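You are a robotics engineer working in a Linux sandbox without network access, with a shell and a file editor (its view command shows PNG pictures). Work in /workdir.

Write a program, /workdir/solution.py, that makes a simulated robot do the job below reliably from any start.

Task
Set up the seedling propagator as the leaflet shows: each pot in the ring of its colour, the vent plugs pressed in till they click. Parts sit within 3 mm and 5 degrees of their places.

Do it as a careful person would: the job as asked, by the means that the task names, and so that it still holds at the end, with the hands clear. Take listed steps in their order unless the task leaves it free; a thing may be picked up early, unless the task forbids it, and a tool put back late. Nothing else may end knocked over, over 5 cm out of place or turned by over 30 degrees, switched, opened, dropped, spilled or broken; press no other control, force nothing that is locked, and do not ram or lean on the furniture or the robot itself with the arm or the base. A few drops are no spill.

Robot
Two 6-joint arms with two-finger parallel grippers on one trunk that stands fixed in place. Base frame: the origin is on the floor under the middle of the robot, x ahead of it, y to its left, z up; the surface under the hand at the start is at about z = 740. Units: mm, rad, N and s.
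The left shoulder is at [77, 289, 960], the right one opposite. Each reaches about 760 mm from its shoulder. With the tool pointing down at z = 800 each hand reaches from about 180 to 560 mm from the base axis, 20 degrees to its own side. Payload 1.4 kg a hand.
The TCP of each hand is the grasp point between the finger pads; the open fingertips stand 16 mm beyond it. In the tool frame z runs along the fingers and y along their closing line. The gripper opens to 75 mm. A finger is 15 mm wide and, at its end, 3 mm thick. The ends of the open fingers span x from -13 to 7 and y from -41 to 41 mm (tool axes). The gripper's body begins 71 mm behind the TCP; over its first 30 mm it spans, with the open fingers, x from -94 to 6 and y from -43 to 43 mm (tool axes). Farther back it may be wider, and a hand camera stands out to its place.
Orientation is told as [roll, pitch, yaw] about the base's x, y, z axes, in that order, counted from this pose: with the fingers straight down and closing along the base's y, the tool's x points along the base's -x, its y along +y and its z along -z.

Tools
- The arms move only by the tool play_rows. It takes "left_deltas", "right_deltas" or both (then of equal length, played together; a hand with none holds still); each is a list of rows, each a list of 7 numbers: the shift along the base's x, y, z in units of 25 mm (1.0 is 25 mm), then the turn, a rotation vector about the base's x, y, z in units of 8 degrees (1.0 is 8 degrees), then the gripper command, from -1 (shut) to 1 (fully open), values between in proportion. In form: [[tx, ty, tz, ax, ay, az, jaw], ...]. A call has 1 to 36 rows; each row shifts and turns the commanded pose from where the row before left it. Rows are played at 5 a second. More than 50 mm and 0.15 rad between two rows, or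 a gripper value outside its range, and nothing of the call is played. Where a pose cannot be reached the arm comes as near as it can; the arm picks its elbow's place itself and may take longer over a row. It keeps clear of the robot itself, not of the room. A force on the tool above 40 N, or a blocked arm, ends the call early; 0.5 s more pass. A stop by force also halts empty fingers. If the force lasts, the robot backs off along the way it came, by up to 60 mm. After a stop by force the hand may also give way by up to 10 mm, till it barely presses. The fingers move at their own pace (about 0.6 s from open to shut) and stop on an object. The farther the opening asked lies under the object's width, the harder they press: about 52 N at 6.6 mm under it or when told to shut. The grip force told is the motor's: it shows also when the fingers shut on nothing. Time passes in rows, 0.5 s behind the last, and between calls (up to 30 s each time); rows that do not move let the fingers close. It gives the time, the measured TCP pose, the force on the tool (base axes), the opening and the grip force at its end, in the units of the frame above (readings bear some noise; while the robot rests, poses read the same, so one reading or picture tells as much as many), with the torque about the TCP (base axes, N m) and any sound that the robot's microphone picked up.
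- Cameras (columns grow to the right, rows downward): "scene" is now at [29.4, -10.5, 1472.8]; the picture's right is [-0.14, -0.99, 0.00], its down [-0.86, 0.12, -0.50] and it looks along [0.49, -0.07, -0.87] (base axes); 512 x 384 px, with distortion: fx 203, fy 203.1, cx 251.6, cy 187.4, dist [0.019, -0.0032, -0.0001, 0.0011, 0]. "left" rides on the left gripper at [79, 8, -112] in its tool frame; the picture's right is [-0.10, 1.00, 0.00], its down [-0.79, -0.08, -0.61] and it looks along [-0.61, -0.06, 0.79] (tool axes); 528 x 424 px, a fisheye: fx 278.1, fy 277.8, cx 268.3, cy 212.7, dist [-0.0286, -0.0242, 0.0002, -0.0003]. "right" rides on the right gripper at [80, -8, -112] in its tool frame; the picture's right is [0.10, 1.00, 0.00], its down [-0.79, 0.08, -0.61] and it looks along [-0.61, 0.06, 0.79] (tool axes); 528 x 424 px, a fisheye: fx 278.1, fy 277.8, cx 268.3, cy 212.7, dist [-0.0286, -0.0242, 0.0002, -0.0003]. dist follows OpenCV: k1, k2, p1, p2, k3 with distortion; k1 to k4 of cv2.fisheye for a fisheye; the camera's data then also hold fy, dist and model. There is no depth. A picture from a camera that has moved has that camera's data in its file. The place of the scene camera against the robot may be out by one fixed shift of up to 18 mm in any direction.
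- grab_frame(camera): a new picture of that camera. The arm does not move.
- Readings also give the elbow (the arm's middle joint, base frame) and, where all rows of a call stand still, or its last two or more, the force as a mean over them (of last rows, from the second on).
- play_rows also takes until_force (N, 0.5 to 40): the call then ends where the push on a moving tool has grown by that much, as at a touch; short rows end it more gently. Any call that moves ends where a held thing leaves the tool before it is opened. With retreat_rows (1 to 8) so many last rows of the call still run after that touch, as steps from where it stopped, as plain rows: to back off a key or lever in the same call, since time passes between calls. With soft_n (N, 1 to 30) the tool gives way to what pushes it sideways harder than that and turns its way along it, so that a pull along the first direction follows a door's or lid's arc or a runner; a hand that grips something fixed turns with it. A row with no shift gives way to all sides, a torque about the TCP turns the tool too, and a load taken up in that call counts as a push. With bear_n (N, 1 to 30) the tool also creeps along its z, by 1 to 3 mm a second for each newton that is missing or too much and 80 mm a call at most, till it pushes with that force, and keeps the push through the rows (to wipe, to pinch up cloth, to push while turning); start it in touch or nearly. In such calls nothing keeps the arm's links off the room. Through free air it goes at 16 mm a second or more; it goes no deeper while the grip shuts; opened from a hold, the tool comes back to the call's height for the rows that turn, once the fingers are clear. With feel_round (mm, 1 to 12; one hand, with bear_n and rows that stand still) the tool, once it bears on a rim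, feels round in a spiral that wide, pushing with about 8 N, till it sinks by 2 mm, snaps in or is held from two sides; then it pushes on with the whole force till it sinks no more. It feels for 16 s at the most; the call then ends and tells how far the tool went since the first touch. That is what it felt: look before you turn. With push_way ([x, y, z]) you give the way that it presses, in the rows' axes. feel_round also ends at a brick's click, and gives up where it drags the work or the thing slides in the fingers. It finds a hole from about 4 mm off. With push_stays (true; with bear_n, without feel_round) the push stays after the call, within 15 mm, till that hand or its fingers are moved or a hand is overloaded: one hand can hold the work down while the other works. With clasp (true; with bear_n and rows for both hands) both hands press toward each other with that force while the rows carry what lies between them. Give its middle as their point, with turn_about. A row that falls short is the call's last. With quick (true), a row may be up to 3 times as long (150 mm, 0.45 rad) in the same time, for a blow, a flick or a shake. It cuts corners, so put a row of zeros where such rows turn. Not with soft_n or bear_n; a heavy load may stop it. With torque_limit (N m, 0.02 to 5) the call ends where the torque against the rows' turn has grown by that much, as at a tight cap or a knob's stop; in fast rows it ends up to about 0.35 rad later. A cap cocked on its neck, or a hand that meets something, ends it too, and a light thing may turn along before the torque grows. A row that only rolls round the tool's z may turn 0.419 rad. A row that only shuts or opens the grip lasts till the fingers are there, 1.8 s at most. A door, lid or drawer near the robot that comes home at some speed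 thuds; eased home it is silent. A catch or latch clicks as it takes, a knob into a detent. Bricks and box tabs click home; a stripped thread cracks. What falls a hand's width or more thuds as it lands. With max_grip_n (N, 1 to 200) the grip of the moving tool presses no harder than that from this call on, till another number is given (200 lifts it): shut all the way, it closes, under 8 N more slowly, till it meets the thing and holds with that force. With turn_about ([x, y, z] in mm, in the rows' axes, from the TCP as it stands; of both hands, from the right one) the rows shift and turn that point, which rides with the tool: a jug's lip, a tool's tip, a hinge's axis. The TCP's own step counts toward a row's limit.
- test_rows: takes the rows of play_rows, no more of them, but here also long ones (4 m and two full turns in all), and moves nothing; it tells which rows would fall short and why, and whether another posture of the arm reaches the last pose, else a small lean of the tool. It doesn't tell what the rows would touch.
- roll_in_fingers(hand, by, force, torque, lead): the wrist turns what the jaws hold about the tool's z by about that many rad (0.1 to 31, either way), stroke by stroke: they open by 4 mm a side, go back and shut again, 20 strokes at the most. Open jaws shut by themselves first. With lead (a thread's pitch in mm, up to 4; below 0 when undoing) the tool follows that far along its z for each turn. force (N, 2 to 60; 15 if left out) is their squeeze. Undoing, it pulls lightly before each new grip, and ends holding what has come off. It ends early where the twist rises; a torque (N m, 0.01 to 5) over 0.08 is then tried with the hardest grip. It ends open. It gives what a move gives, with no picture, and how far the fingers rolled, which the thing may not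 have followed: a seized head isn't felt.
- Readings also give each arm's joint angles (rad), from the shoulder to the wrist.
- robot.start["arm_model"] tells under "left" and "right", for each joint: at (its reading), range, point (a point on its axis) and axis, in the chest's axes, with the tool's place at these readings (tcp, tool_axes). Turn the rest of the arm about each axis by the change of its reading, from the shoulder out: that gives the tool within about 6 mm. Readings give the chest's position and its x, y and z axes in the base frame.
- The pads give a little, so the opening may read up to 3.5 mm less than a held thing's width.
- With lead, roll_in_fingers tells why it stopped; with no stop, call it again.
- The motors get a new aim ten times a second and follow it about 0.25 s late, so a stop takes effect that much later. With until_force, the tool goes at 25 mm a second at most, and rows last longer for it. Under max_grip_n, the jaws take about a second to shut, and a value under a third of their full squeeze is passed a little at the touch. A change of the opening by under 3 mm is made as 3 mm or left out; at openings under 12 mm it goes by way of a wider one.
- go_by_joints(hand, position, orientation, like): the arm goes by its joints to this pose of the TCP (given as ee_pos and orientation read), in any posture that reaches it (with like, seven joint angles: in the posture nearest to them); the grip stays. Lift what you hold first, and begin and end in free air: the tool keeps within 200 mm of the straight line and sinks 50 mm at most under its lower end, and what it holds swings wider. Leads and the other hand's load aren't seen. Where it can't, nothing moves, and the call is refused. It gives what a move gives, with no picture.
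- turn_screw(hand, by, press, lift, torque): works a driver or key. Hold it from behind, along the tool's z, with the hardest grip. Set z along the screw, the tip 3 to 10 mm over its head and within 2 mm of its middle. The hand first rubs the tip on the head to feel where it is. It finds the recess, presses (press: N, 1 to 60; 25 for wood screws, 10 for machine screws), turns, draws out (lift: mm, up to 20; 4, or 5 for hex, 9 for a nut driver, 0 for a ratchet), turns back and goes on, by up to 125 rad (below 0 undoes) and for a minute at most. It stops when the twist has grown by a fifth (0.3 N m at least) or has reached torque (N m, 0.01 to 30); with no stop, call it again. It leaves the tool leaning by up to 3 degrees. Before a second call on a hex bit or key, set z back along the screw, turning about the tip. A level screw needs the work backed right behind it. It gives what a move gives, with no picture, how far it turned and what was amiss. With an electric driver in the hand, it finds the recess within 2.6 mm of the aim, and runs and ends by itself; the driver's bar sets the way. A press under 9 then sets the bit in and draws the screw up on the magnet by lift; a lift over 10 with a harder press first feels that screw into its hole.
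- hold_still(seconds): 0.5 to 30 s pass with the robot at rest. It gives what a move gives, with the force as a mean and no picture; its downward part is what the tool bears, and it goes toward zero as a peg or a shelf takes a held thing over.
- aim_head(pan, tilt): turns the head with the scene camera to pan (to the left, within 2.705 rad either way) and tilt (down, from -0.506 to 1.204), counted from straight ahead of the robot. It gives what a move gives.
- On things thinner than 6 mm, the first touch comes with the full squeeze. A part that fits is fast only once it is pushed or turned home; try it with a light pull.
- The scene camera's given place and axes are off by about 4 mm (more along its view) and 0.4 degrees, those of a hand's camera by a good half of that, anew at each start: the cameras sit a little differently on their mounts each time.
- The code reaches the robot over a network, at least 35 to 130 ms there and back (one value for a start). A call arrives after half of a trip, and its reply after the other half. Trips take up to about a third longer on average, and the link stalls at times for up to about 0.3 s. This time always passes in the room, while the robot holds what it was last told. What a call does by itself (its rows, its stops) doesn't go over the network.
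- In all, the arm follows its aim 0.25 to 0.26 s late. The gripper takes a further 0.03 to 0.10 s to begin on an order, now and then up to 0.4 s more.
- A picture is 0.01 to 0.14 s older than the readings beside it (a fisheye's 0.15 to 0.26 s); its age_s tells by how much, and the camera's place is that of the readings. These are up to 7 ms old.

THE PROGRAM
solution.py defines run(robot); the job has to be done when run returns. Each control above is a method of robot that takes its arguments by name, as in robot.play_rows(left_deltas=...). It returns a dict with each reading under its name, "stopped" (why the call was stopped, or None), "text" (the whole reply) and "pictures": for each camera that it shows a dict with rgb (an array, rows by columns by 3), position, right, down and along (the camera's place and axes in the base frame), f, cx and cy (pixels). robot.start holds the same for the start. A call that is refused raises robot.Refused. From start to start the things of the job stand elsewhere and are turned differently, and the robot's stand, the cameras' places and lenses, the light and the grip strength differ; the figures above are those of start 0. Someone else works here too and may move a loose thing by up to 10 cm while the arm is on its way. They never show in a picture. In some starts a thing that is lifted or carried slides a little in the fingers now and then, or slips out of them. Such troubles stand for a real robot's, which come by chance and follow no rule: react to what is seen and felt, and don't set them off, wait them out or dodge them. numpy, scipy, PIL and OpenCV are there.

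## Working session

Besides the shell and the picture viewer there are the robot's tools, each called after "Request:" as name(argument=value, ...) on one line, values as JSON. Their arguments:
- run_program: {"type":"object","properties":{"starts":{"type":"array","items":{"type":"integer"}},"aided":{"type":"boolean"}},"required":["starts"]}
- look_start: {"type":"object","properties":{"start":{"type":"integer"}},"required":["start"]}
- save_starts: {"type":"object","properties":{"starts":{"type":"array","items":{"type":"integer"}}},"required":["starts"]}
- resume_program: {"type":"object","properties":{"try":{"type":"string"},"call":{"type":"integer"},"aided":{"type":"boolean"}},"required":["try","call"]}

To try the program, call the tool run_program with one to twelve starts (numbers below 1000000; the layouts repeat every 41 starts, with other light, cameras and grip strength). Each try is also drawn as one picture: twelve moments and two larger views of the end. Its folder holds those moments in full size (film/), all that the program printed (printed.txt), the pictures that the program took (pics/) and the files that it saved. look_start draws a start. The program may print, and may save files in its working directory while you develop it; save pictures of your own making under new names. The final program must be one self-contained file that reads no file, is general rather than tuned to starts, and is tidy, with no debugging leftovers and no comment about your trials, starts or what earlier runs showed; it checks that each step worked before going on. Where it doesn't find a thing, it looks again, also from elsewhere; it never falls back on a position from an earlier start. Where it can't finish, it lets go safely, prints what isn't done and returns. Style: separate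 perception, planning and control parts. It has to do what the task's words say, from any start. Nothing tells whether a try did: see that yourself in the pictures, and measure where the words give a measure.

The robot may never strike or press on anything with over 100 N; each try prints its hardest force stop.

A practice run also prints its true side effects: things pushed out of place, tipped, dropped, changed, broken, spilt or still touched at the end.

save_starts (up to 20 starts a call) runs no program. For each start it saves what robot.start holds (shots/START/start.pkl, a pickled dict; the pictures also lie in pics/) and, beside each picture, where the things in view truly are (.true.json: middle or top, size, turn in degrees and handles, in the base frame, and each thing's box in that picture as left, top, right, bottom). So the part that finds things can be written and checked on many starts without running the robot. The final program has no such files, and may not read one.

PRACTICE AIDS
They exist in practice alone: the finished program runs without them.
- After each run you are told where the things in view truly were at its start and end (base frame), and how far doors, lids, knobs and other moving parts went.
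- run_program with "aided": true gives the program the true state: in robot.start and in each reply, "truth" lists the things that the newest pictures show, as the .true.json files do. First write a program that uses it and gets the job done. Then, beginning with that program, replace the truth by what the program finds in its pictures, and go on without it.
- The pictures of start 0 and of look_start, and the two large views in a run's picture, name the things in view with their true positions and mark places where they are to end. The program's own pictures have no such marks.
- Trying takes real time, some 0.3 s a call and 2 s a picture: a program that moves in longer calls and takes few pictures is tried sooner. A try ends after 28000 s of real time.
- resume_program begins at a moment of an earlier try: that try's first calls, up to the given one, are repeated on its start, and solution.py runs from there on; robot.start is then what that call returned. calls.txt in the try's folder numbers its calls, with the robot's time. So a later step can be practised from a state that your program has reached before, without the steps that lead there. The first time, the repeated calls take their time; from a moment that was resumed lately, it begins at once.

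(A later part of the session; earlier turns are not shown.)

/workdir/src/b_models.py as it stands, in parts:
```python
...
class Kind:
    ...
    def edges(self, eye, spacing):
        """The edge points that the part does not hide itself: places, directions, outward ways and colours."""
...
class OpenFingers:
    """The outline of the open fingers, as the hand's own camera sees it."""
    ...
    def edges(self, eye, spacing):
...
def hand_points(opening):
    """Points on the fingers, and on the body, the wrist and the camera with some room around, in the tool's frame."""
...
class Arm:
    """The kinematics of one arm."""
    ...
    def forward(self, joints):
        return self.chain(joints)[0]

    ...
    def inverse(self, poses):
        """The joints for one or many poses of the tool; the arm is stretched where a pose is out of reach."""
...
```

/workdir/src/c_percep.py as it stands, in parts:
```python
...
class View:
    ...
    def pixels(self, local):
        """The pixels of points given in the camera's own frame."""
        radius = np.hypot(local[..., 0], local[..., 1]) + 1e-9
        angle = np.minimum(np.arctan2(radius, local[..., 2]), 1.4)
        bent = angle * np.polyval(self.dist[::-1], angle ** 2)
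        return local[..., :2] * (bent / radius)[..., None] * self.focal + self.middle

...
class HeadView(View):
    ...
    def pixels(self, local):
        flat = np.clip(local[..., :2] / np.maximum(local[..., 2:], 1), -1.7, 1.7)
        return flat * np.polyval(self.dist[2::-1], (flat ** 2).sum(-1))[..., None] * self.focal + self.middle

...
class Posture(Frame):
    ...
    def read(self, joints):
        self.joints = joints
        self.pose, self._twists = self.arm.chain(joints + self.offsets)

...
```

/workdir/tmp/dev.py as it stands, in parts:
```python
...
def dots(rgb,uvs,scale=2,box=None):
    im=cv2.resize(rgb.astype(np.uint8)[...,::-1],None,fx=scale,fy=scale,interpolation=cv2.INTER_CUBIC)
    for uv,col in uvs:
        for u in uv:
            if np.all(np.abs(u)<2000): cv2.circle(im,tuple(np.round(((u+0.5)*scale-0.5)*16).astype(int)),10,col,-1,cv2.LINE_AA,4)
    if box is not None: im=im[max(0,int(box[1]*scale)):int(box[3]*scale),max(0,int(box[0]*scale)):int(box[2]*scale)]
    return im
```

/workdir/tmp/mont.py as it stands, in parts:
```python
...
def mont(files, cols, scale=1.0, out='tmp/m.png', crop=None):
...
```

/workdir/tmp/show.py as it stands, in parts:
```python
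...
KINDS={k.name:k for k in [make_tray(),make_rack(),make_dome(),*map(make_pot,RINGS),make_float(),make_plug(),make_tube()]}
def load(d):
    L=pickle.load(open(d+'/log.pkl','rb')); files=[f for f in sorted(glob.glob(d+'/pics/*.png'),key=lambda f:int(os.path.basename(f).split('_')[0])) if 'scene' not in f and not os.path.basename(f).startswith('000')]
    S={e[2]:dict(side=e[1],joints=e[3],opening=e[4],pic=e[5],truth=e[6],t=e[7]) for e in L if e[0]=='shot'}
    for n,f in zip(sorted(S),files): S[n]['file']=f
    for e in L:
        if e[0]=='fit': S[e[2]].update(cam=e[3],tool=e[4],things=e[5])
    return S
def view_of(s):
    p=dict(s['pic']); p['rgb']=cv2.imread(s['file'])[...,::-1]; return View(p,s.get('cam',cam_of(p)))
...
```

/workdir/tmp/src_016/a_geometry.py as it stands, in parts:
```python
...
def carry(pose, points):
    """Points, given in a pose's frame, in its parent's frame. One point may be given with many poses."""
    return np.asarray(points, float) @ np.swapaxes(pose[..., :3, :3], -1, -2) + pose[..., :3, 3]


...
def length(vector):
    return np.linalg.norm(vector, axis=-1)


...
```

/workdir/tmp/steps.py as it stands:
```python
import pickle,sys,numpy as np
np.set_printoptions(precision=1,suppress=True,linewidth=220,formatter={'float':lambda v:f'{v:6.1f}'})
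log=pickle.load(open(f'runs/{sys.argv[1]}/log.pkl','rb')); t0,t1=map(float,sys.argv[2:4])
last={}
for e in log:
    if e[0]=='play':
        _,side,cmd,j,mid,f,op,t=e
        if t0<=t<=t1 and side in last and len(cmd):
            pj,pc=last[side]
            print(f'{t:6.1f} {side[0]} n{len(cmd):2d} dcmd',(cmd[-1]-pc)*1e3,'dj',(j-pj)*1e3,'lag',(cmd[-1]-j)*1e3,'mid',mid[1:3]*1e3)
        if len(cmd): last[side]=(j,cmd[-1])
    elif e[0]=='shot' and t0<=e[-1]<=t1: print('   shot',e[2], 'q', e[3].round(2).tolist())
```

```bash
cd /workdir && export OMP_NUM_THREADS=1 OPENBLAS_NUM_THREADS=1 && grep TEXT runs/017_start10/dbg.txt | grep -o "^ *[0-9.]* \|row [0-9]* (row.*" | paste - - | cut -c1-140| head -14; python tmp/steps.py 017_start10 650 686 | cut -c1-190; cat > /tmp/q.py <<'E'
__name__='x'
exec(open('/workdir/tmp/show.py').read())
S=load('runs/017_start10')
for n in (109,110,114):
    s=S[n]; A=Arm('right'); T=A.forward(s['joints']); print(n,s['joints'],'\n',T[:3])
    P=carry(T,hand_points(46)); d=np.hypot(np.maximum(P[:,0]-161,0),np.maximum(P[:,2]-860,0)); k=np.argsort(d)[:3]; print(d[k],hand_points(46)[k],P[k])
E
python /tmp/q.py
```

```text
 653.0 	row 8 (row 8: the arm would meet the robot's body; short by 4.0 mm and 0.0 rad)"]
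 655.2 	row 1 (row 1: the arm would meet the robot's body; short by 7.0 mm and 0.017 rad)"]
 656.2 	row 2 (row 2: the arm would meet the robot's body; short by 6.0 mm and 0.0 rad)"]
 657.0 	row 1 (row 1: the arm would meet the robot's body; short by 6.0 mm and 0.017 rad)"]
 657.8 	row 1 (row 1: the arm would meet the robot's body; short by 31.0 mm and 0.017 rad)"]
 658.5 	row 1 (row 1: the arm would meet the robot's body; short by 31.0 mm and 0.017 rad)"]
 659.3 	row 1 (row 1: the arm would meet the robot's body; short by 30.0 mm and 0.017 rad)"]
 660.3 	row 1 (row 1: the arm would meet the robot's body; short by 31.0 mm and 0.017 rad)"]
 661.0 	row 1 (row 1: the arm would meet the robot's body; short by 31.0 mm and 0.017 rad)"]
 661.8 	row 1 (row 1: the arm would meet the robot's body; short by 29.0 mm and 0.017 rad)"]
 662.6 	row 1 (row 1: the arm would meet the robot's body; short by 30.0 mm and 0.017 rad)"]
 663.4 	row 1 (row 1: the arm would meet the robot's body; short by 30.0 mm and 0.017 rad)"]
 664.1 	row 1 (row 1: the arm would meet the robot's body; short by 31.0 mm and 0.017 rad)"]
 782.2 	 852.0 
 650.6 r n37 dcmd [   0.0    0.0    0.0    0.0    0.0    0.0] dj [   4.0    0.0    0.0    0.0    0.0    0.0] lag [   5.2   11.1   -6.3   -4.1  -10.1   -3.0] mid [   1.3   -0.1]
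   shot 108 q [1.09, 0.82, 1.16, 1.31, 0.95, -1.73]
 653.0 r n 8 dcmd [   7.4   90.8  161.1 -242.8  -10.7   -4.0] dj [   7.0   79.0  143.0 -223.0  -12.0   -5.0] lag [   5.7   22.9   11.7  -24.0   -8.9   -2.0] mid [  -2.4    0.6]
 654.2 r n 2 dcmd [   0.7  -22.8   12.3  -19.3   -0.4    9.4] dj [   3.0   -2.0    9.0  -18.0   -2.0    5.0] lag [   3.4    2.1   15.0  -25.2   -7.3    2.5] mid [   0.1    1.9]
   shot 109 q [1.1, 0.89, 1.31, 1.07, 0.94, -1.73]
 655.2 r n 3 dcmd [  -4.4   55.9   10.8  -49.4   -2.0   -8.4] dj [   0.0    2.0    8.0   -8.0    0.0   -2.0] lag [  -1.0   56.0   17.9  -66.7   -9.2   -3.9] mid [   0.1    3.9]
 656.2 r n 3 dcmd [  -0.2   14.8    2.4  -19.7   -1.0   -0.2] dj [   0.0   -2.0    6.0    1.0   -2.0    2.0] lag [  -1.2   72.8   14.3  -87.3   -8.2   -6.1] mid [  14.9    6.3]
 657.0 r n 3 dcmd [  -0.2   15.6  -16.0   -8.8   -0.2   -1.0] dj [   0.0    0.0    0.0    0.0    0.0    0.0] lag [  -1.4   88.3   -1.7  -96.2   -8.4   -7.1] mid [  30.4    6.3]
 657.8 r n 3 dcmd [   0.0    0.0    0.0    0.0    0.0    0.0] dj [   0.0    0.0    0.0    0.0    0.0    0.0] lag [  -1.4   88.3   -1.7  -96.2   -8.4   -7.1] mid [  30.4    6.3]
 658.5 r n 3 dcmd [   0.0    0.0    0.0    0.0    0.0    0.0] dj [   0.0    0.0    0.0    0.0    0.0    0.0] lag [  -1.4   88.3   -1.7  -96.2   -8.4   -7.1] mid [  30.4    6.3]
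 659.3 r n 3 dcmd [   0.0    0.0    0.0    0.0    0.0    0.0] dj [   0.0    0.0    0.0    0.0    0.0    0.0] lag [  -1.4   88.3   -1.7  -96.2   -8.4   -7.1] mid [  30.4    6.3]
   shot 110 q [1.1, 0.89, 1.32, 1.06, 0.94, -1.73]
 660.3 r n 3 dcmd [   3.1   -0.5   16.8   -0.8   -0.0    0.4] dj [   0.0    0.0    1.0    0.0    0.0    0.0] lag [   1.6   87.9   14.1  -97.0   -8.4   -6.6] mid [  30.4    6.3]
 661.0 r n 3 dcmd [   0.0   -0.0  -16.1   -0.0    0.0    0.0] dj [   2.0    0.0    0.0    0.0    0.0    0.0] lag [  -0.4   87.9   -2.0  -97.0   -8.4   -6.6] mid [  30.4    6.3]
 661.8 r n 3 dcmd [  -2.6    0.0   -0.0    0.0    0.0    0.0] dj [   0.0    0.0    0.0    0.0    0.0    0.0] lag [  -2.9   87.9   -2.0  -97.0   -8.4   -6.6] mid [  30.4    6.3]
 662.6 r n 3 dcmd [   0.0    0.0    0.0    0.0    0.0    0.0] dj [   0.0    0.0    0.0    0.0    0.0    0.0] lag [  -2.9   87.9   -2.0  -97.0   -8.4   -6.6] mid [  30.4    6.3]
 663.4 r n 3 dcmd [   0.0    0.0    0.0    0.0    0.0    0.0] dj [   0.0    0.0    0.0    0.0    0.0    0.0] lag [  -2.9   87.9   -2.0  -97.0   -8.4   -6.6] mid [  30.4    6.3]
 664.1 r n 3 dcmd [   0.0    0.0    0.0    0.0    0.0    0.0] dj [   0.0    0.0    0.0    0.0    0.0    0.0] lag [  -2.9   87.9   -2.0  -97.0   -8.4   -6.6] mid [  30.4    6.3]
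 668.9 r n14 dcmd [   4.6 -207.6 -319.1  500.0    5.5    6.0] dj [   0.0 -110.0 -319.0  402.0   -1.0    0.0] lag [   1.6   -9.8   -2.1    1.0   -1.9   -0.6] mid [  30.4    6.3]
 676.7 r n38 dcmd [-1651.4 -849.9  832.7  -95.3  640.8 1184.1] dj [-1634.0 -859.0  815.0  -77.0  625.0 1166.0] lag [ -15.8   -0.7   15.7  -17.3   13.9   17.5] mid [  22.0    6.2]
 677.9 r n38 dcmd [   0.0    0.0    0.0    0.0    0.0    0.0] dj [ -12.0   -7.0    7.0   -2.0    7.0   10.0] lag [  -3.8    6.3    8.7  -15.3    6.9    7.5] mid [  22.0    6.2]
 684.6 l n29 dcmd [1125.2 -355.4  782.5 -688.6 -364.5 -446.1] dj [1082.0 -349.0  773.0 -651.0 -384.0 -479.0] lag [  40.0    4.5   63.5  -62.3   46.4   18.4] mid [  26.6    4.3]
   shot 111 q [0.53, -0.44, 2.53, 0.81, 1.15, -1.02]
109 [ 1.1   0.89  1.31  1.07  0.94 -1.73] 
 [[  0.75  -0.34  -0.57 200.63]
 [ -0.29  -0.94   0.18 117.16]
 [ -0.6    0.03  -0.8  796.67]]
[11.07 11.72 13.31] [[-44.23  37.92 -30.  ]
 [-56.92  43.69 -45.  ]
 [-34.08  33.31 -18.  ]] [[172.07  89.01 848.5 ]
 [169.27  84.61 868.3 ]
 [174.31  92.53 832.66]]
110 [ 1.1   0.89  1.32  1.06  0.94 -1.73] 
 [[  0.74  -0.34  -0.58 198.99]
 [ -0.29  -0.94   0.17 114.64]
 [ -0.6    0.04  -0.8  793.7 ]]
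[ 9.    9.69 11.85] [[-56.92  43.69 -45.  ]
 [-44.23  37.92 -30.  ]
 [-34.08  33.31 -18.  ]] [[167.99  82.49 865.67]
 [170.69  86.78 845.83]
 [172.85  90.21 829.95]]
114 [0.99 1.05 1.22 1.01 1.11 1.32] 
 [[ -0.83   0.35  -0.44 206.69]
 [  0.32   0.94   0.14 125.05]
 [  0.46  -0.03  -0.89 777.18]]
[23.45 24.49 25.06] [[  8.   -26.    15.  ]
 [  8.   -23.    15.  ]
 [  7.85 -26.74  11.  ]] [[184.45 105.33 768.16]
 [185.49 108.14 768.08]
 [186.06 104.03 771.67]]
```

View /workdir/runs/017_start1/film.png

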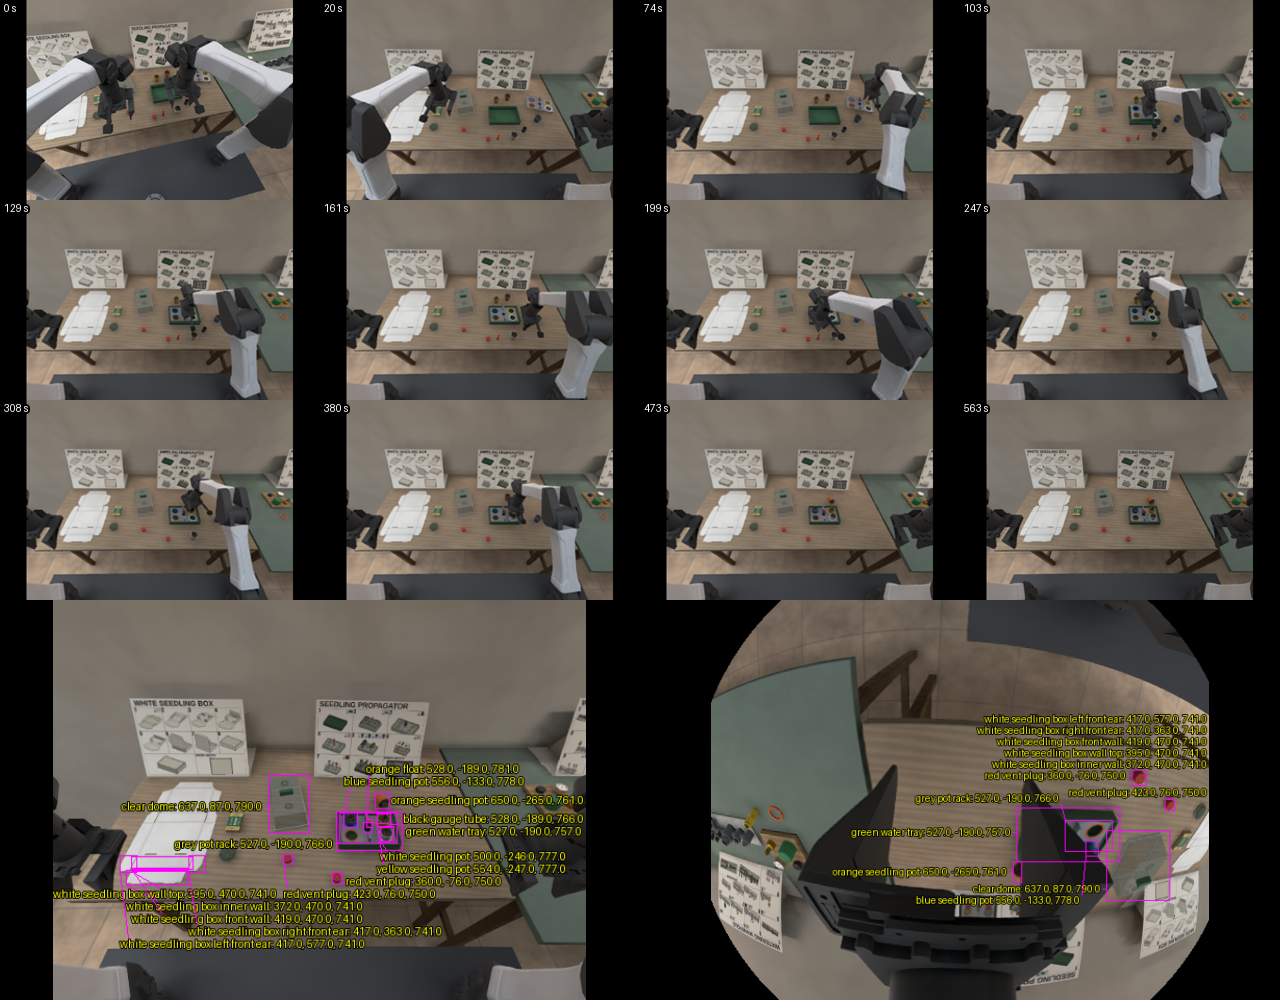

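```bash
cd /workdir && export OMP_NUM_THREADS=1 OPENBLAS_NUM_THREADS=1 && python tmp/show.py 017_start1 1.4 3 91:orange:110 92:orange:110 '92:!orange:110' '93:!orange:110' '94:!orange:110' '95:!orange:110'; grep -E "#(4[0-9]|5[0-9]) " runs/017_start1/dbg.txt | grep yellow | cut -c1-120; grep -B3 -A3 "refit.*True" runs/017_start21/dbg.txt | cut -c1-140
```

```text
 255.8   #50 m2 yellow pot 91/0.83 e[ 2.4 -2.8  1. ]t0.0/0 rack 55/1.00 e[ 1.8 -3.2 -0.3]y0.0t0.1/0
 258.3   #51 m1 yellow pot 117/0.72 e[ 2.5 -2.7  1. ]t0.0/0 rack 119/0.99 e[ 1.5 -3.2 -0.3]y-0.0t0.1/0
 260.3   #52 m1 yellow pot 127/0.68 e[ 2.6 -2.6  1. ]t0.0/0 rack 163/1.00 e[ 1.4 -3.  -0.3]y-0.0t0.1/0
 268.7   #53 m6 yellow pot 110/0.69 e[ 2.7 -2.3  0.8]t0.7/0 rack 166/1.00 e[ 1.3 -3.  -0.3]y-0.1t0.1/0
 270.6   #54 m1 yellow pot 108/0.69 e[ 2.9 -2.8  0.2]t1.0/1 rack 177/1.00 e[ 1.2 -2.9 -0.3]y-0.0t0.1/0
 276.5   #55 m1 yellow pot 108/0.66 e[ 4.9 -2.6 -1.5]t0.5/1 rack 433/0.99 e[ 1.6 -3.8 -0.3]y-0.0t0.1/0
 279.9   #56 m2 yellow pot 82/0.70 e[ 6.4 -2.1 -1.1]t0.7/2 rack 447/0.98 e[ 1.6 -3.7 -0.3]y-0.0t0.1/0
 281.5   #57 m1 yellow pot 79/0.68 e[ 6.2 -2.7 -1.8]t0.7/2 rack 410/0.97 e[ 1.7 -3.6 -0.3]y-0.0t0.1/0
 292.8   #58 m9 yellow pot 57/0.62 e[ 7.8 -2.2 -2.1]t0.5/2 rack 359/0.84 e[ 3.2 -3.5 -0.3]y0.8t0.1/0
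 297.4   #59 m3 yellow pot 47/0.66 e[ 6.  -2.1 -3. ]t0.1/0 rack 403/0.94 e[ 3.1 -3.8 -0.3]y0.6t0.1/0
 436.5   #78 m1 yellow pot 113/0.70 e[ 2.8 -0.4  0.2]t1.2/1 rack 0/0.00 e[ 0.6 -0.3 -0.3]y-0.4t0.1/0
 436.5    refit 108/0.75/t2 108/0.76/t3 False
 442.8   #79 m1 yellow pot 110/0.72 e[ 3.2  0.6 -0.1]t0.8/1 rack 239/0.93 e[ 0.9 -0.2 -0.3]y-0.5t0.1/0
 442.8    refit 108/0.68/t1 111/0.74/t2 True
 448.2   #80 m3 yellow pot 69/0.72 e[ 5.2  0.5 -2.1]t0.2/1 rack 246/0.91 e[ 0.9 -0.2 -0.3]y-0.5t0.1/0
 448.2 align [ 0.3 -0.4  0.9][-0.1 -0.1  0. ]
 449.9 entered [ 1.3 -0.7  2. ][-0.6  0.7 -0. ] [ 1.   1.1 -1.1]
```

View /workdir/tmp/m.png

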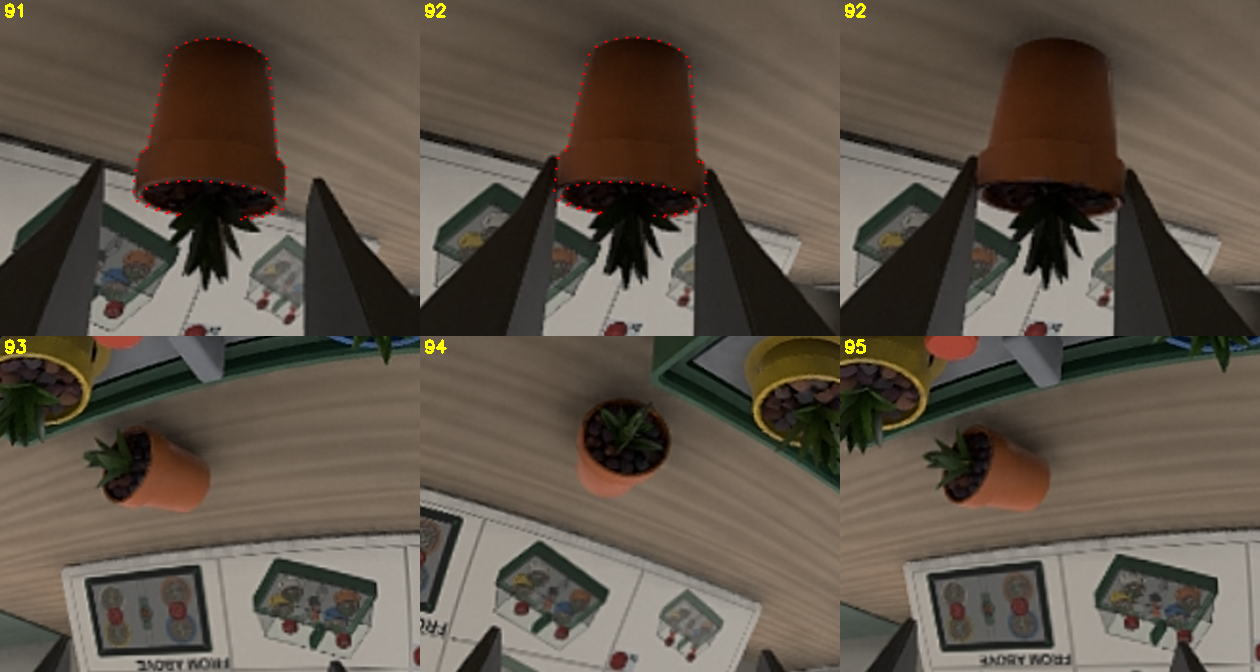

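```bash
cd /workdir && export OMP_NUM_THREADS=1 OPENBLAS_NUM_THREADS=1 && cat > tmp/fing.py <<'E'
import sys; args=sys.argv[1:]; __name__='x'
exec(open('/workdir/tmp/show.py').read())
ims=[]
for a in args:
    run,n,name=a.split(':'); s=load('runs/'+run)[int(n)]; v=view_of(s)
    k,T=min(((k,T) for k,T,*_ in s['things'] if k.startswith(name)),key=lambda e:length(e[1][:3,3]-s['tool'][:3,3]))
    F=OpenFingers(s['opening']); C=inverse(s['cam'])
    P=np.vstack([np.linspace(o[i],o[i+1],8) for o in F.outlines for i in range(4)])
    print(a,'tip corners in part frame',carry(inverse(T)@s['tool'],[o[i] for o in F.outlines for i in (1,2)]).round(1).tolist())
    c=v.pixels(carry(C@s['tool'],[0,0,10]))
    ims.append(dots(v.rgb,[(v.pixels(carry(C@s['tool'],P)),(0,255,0)),(v.pixels(carry(C@T,KINDS[k].edges(carry(inverse(T),s['cam'][:3,3]),0.02)[0])),(0,0,255))],3,(c[0]-75,c[1]-75,c[0]+75,c[1]+45)))
mont(ims,3)
E
python tmp/fing.py 017_start1:91:orange 017_start1:92:orange 017_start1:53:yellow 017_start1:56:yellow 017_start21:77:yellow 017_start21:80:yellow
```

```text
017_start1:91:orange tip corners in part frame [[-6.1, 30.4, 42.1], [-15.9, 24.7, 32.3], [23.7, -21.4, 42.3], [13.9, -27.1, 32.5]]
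017_start1:92:orange tip corners in part frame [[-2.3, 22.0, 41.0], [-12.0, 16.4, 31.0], [18.1, -13.4, 41.0], [8.4, -18.9, 31.0]]
017_start1:53:yellow tip corners in part frame [[18.1, 12.9, 39.0], [7.7, 18.9, 30.0], [-2.5, -22.3, 39.1], [-12.8, -16.3, 30.2]]
017_start1:56:yellow tip corners in part frame [[15.4, 14.7, 41.1], [5.1, 20.7, 32.0], [-5.2, -20.6, 40.7], [-15.4, -14.5, 31.7]]
017_start21:77:yellow tip corners in part frame [[-17.5, 13.6, 41.0], [-20.6, 2.0, 32.1], [21.9, 2.9, 40.8], [18.7, -8.7, 31.9]]
017_start21:80:yellow tip corners in part frame [[-17.9, 10.4, 42.9], [-21.1, -1.1, 33.9], [21.4, -0.4, 42.9], [18.2, -11.9, 33.9]]
```

View /workdir/tmp/m.png

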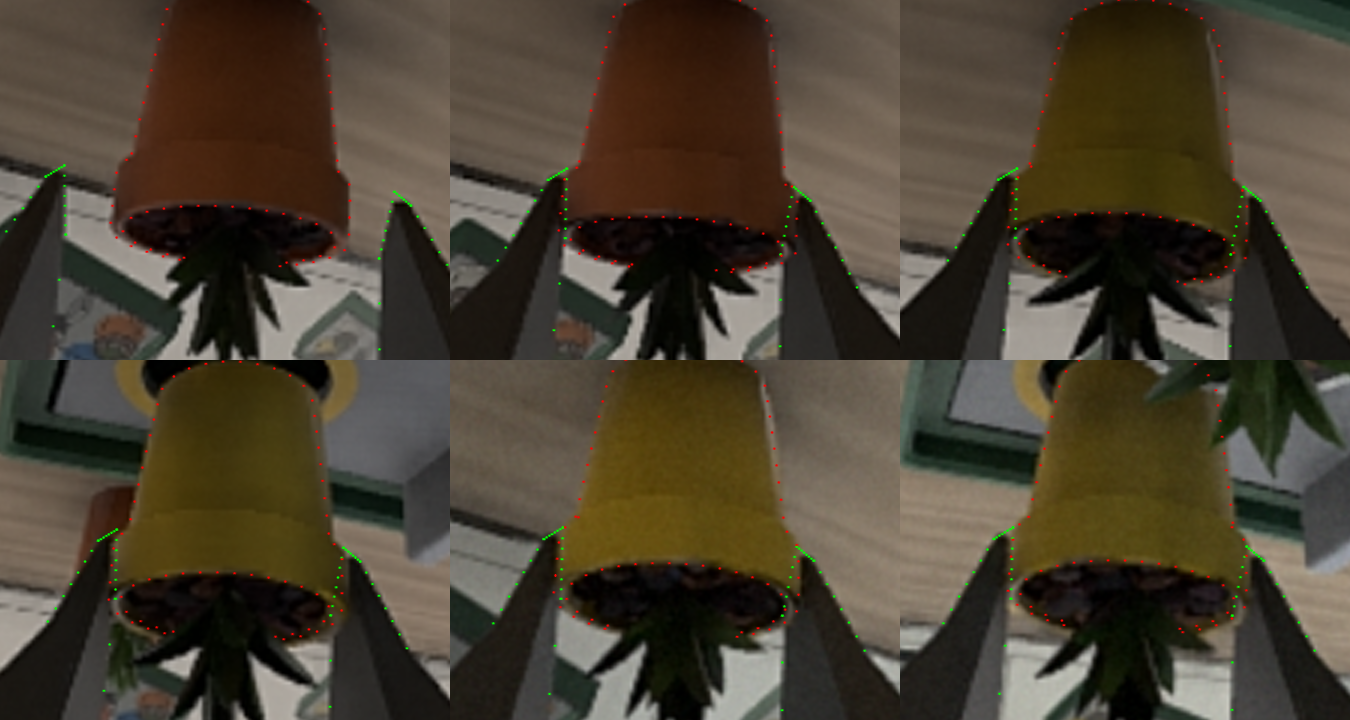

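```bash
cd /workdir && ls && wc -l src/*.py && cat build.py && cat src/a_geometry.py
```

```text
build.py
pics
runs
shots
solution.py
src
start0
tmp
   192 src/a_geometry.py
   239 src/b_models.py
   622 src/c_percep.py
   370 src/d_plan.py
   555 src/e_control.py
  1978 total
import glob,sys
src=''.join(open(f).read() for f in sorted(glob.glob('/workdir/src/[a-z]_*.py')))
if len(sys.argv)>1 and sys.argv[1]=='final':
    src=''.join(l for l in src.splitlines(True) if not l.rstrip().endswith('# dbg'))
else:
    src+=open('/workdir/tmp/dbg.py').read()
    for f in sys.argv[1:]: src+=open(f).read()
compile(src,'solution.py','exec'); open('/workdir/solution.py','w').write(src); print(len(src.splitlines()),'lines')
"""Sets up the seedling propagator: rack, gauge tube, float, four pots, dome and two vent plugs.

The file has four parts: models (geometry of the parts and of the arms), perception (finding the parts and fitting
their outlines to the pictures), planning (grasps, free places and paths) and control (moves and the job's steps).
Units are mm and rad. A pose is a 4 x 4 matrix.
"""
import collections
import contextlib
import functools
import itertools

import cv2
import numpy as np
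from scipy import ndimage
from scipy.spatial import ConvexHull
from scipy.spatial.transform import Rotation

TABLE = 740.0
DEG = np.pi / 180
UP = np.array([0.0, 0.0, 1.0])
FINGERS_DOWN = np.diag([-1.0, 1.0, -1.0])
PAD_MIDDLE = np.array([1.0, 0.0, 8.0])

# The kit's measures that say where the parts go.
TRAY_FLOOR, LEDGE, RIM, PLATE, TUBE_FLOOR, ROOF, STUB = 4.0, 26.0, 34.0, 22.0, 4.0, 78.4, 6.0
RINGS = {"yellow": (56, 27), "white": (56, -27), "blue": (-56, 27), "orange": (-56, -27)}
VENTS = (55.2, -55.2)
LEAFLET_HALF, LEAFLET_HEIGHT, LEAFLET_LEAN = 210.0, 265.0, 27 * DEG
# The front edge of the deck on which the arms stand.
DECK_FRONT, DECK_TOP = 161.0, 860.0

COLOURS = ["green", "blue", "yellow", "orange", "coral", "red", "pale", "white", "light", "dark"]


# ======================================================================================================================
# Models
# ======================================================================================================================

def turn(vector):
    return cv2.Rodrigues(np.asarray(vector, float))[0]


def turn_vector(matrix):
    return Rotation.from_matrix(matrix).as_rotvec()


def turn_between(start, end):
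    """The shortest turn, as a vector, that takes one unit vector to another."""
    axis = np.cross(start, end)
    return unit(axis) * np.arctan2(length(axis), start @ end)


def about_x(angle):
    return turn([angle, 0, 0])


def about_y(angle):
    return turn([0, angle, 0])


def about_z(angle):
    return turn([0, 0, angle])


def make_pose(position=(0, 0, 0), axes=None):
    pose = np.eye(4)
    pose[:3, 3] = position
    if axes is not None:
        pose[:3, :3] = axes
    return pose


def inverse(pose):
    return make_pose(-pose[:3, :3].T @ pose[:3, 3], pose[:3, :3].T)


def carry(pose, points):
    """Points, given in a pose's frame, in its parent's frame. One point may be given with many poses."""
    return np.asarray(points, float) @ np.swapaxes(pose[..., :3, :3], -1, -2) + pose[..., :3, 3]


def shifted(pose, shift):
    return make_pose(pose[:3, 3] + shift, pose[:3, :3])


def nudged(pose, step):
    """The pose after a shift (step[:3]) and a turn about its own origin (step[3:]), both in its parent's axes."""
    return make_pose(pose[:3, 3] + step[:3], turn(step[3:]) @ pose[:3, :3])


def step_between(start, end):
    return np.r_[end[:3, 3] - start[:3, 3], turn_vector(end[:3, :3] @ start[:3, :3].T)]


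def heading(pose):
    return np.arctan2(pose[1, 0], pose[0, 0])


def lean(pose):
    return np.arccos(np.clip(pose[2, 2], -1, 1))


def length(vector):
    return np.linalg.norm(vector, axis=-1)


def unit(vector):
    return vector / np.maximum(length(vector), 1e-9)[..., None]


def ramp(value, start, end):
    return np.clip((value - start) / (end - start), 0, 1)


def circle(radius, z, centre=(0, 0), count=40):
    angle = np.arange(count) * 2 * np.pi / count
    return np.c_[centre[0] + radius * np.cos(angle), centre[1] + radius * np.sin(angle), np.full(count, float(z))]


def rectangle(half_x, half_y, z):
    return np.array([[half_x, half_y, z], [-half_x, half_y, z], [-half_x, -half_y, z], [half_x, -half_y, z]], float)


def along_line(corners, eye, spacing):
    """Points on a closed line at even steps of the angle of sight, with the line's direction at each."""
    sides = np.roll(corners, -1, 0) - corners
    sight = corners + sides / 2 - eye
    ends = np.r_[0, np.cumsum(length(np.cross(sides, unit(sight))) / length(sight) + 1e-9)]
    count = int(np.clip(ends[-1] / spacing, 8, 160))
    marks = (np.arange(count) + 0.5) * ends[-1] / count
    side = np.searchsorted(ends, marks) - 1
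    part = (marks - ends[side]) / (ends[side + 1] - ends[side])
    return corners[side] + sides[side] * part[:, None], unit(sides[side])


class Solid:
    """A convex piece of a part. Its outline is looked for in pictures if it has a colour."""

    def __init__(self, vertices, colour=None, clear=False):
        self.vertices = np.asarray(vertices, float)
        self.colour, self.clear = colour, clear
        self.planes = np.unique(ConvexHull(self.vertices).equations.round(5), axis=0)
        self.centre = (self.vertices.min(0) + self.vertices.max(0)) / 2
        self.radius = length(self.vertices - self.centre).max()

    def distance(self, points):
        """About the distance of points from the solid, below zero inside it."""
        return (points @ self.planes[:, :3].T + self.planes[:, 3]).max(-1)

    def blocks(self, eye, points, grown):
        """Which of the sight lines from the eye to the points pass through the solid, grown by a margin."""
        sight = points - eye
        near = length(np.cross(unit(sight), self.centre - eye)) < self.radius + 2 * abs(grown)
        if near.any():
            height = self.planes[:, :3] @ eye + self.planes[:, 3] - grown
            rate = sight[near] @ self.planes[:, :3].T
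            crossing = -height / np.where(np.abs(rate) < 1e-9, 1e-9, rate)
            enter = np.where(rate <= -1e-9, crossing, 0).max(1)
            leave = np.where(rate > -1e-9, crossing, 1).min(1)
            near[near] = enter < leave
        return near

    def outline(self, eye):
        """The vertices on the solid's silhouette, in order."""
        along = unit(self.centre - eye)
        side = unit(np.cross(along, [0.31, 0.95, 0.04]))
        sight = self.vertices - eye
        flat = sight @ np.array([side, np.cross(along, side)]).T / np.maximum(sight @ along, 1)[:, None]
        return self.vertices[cv2.convexHull(flat.astype(np.float32), returnPoints=False).ravel()]


def box(xs, ys, zs, colour=None, clear=False):
    return Solid(list(itertools.product(xs, ys, zs)), colour, clear)


def lathe(profile, colour=None, count=40):
    """A convex solid of revolution, from (radius, height) pairs."""
    return Solid(np.vstack([circle(radius, z, count=count) for radius, z in profile]), colour)


class Mark:
    """A closed level line on a part that shows as an edge, with a colour on its inner or its outer side.

    With only = 1 (or -1) it is used just where its outward normal points toward (or away from) the eye. A fine mark
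    is used just from within some distance.
    """

    def __init__(self, corners, colour, inside, only=0, within=np.inf):
        self.corners, self.colour, self.inside, self.only, self.within = corners, colour, inside, only, within

    def shows_from(self, eye):
        return eye[2] > self.corners[0, 2] + 5 and length(eye - self.corners.mean(0)) < self.within
```

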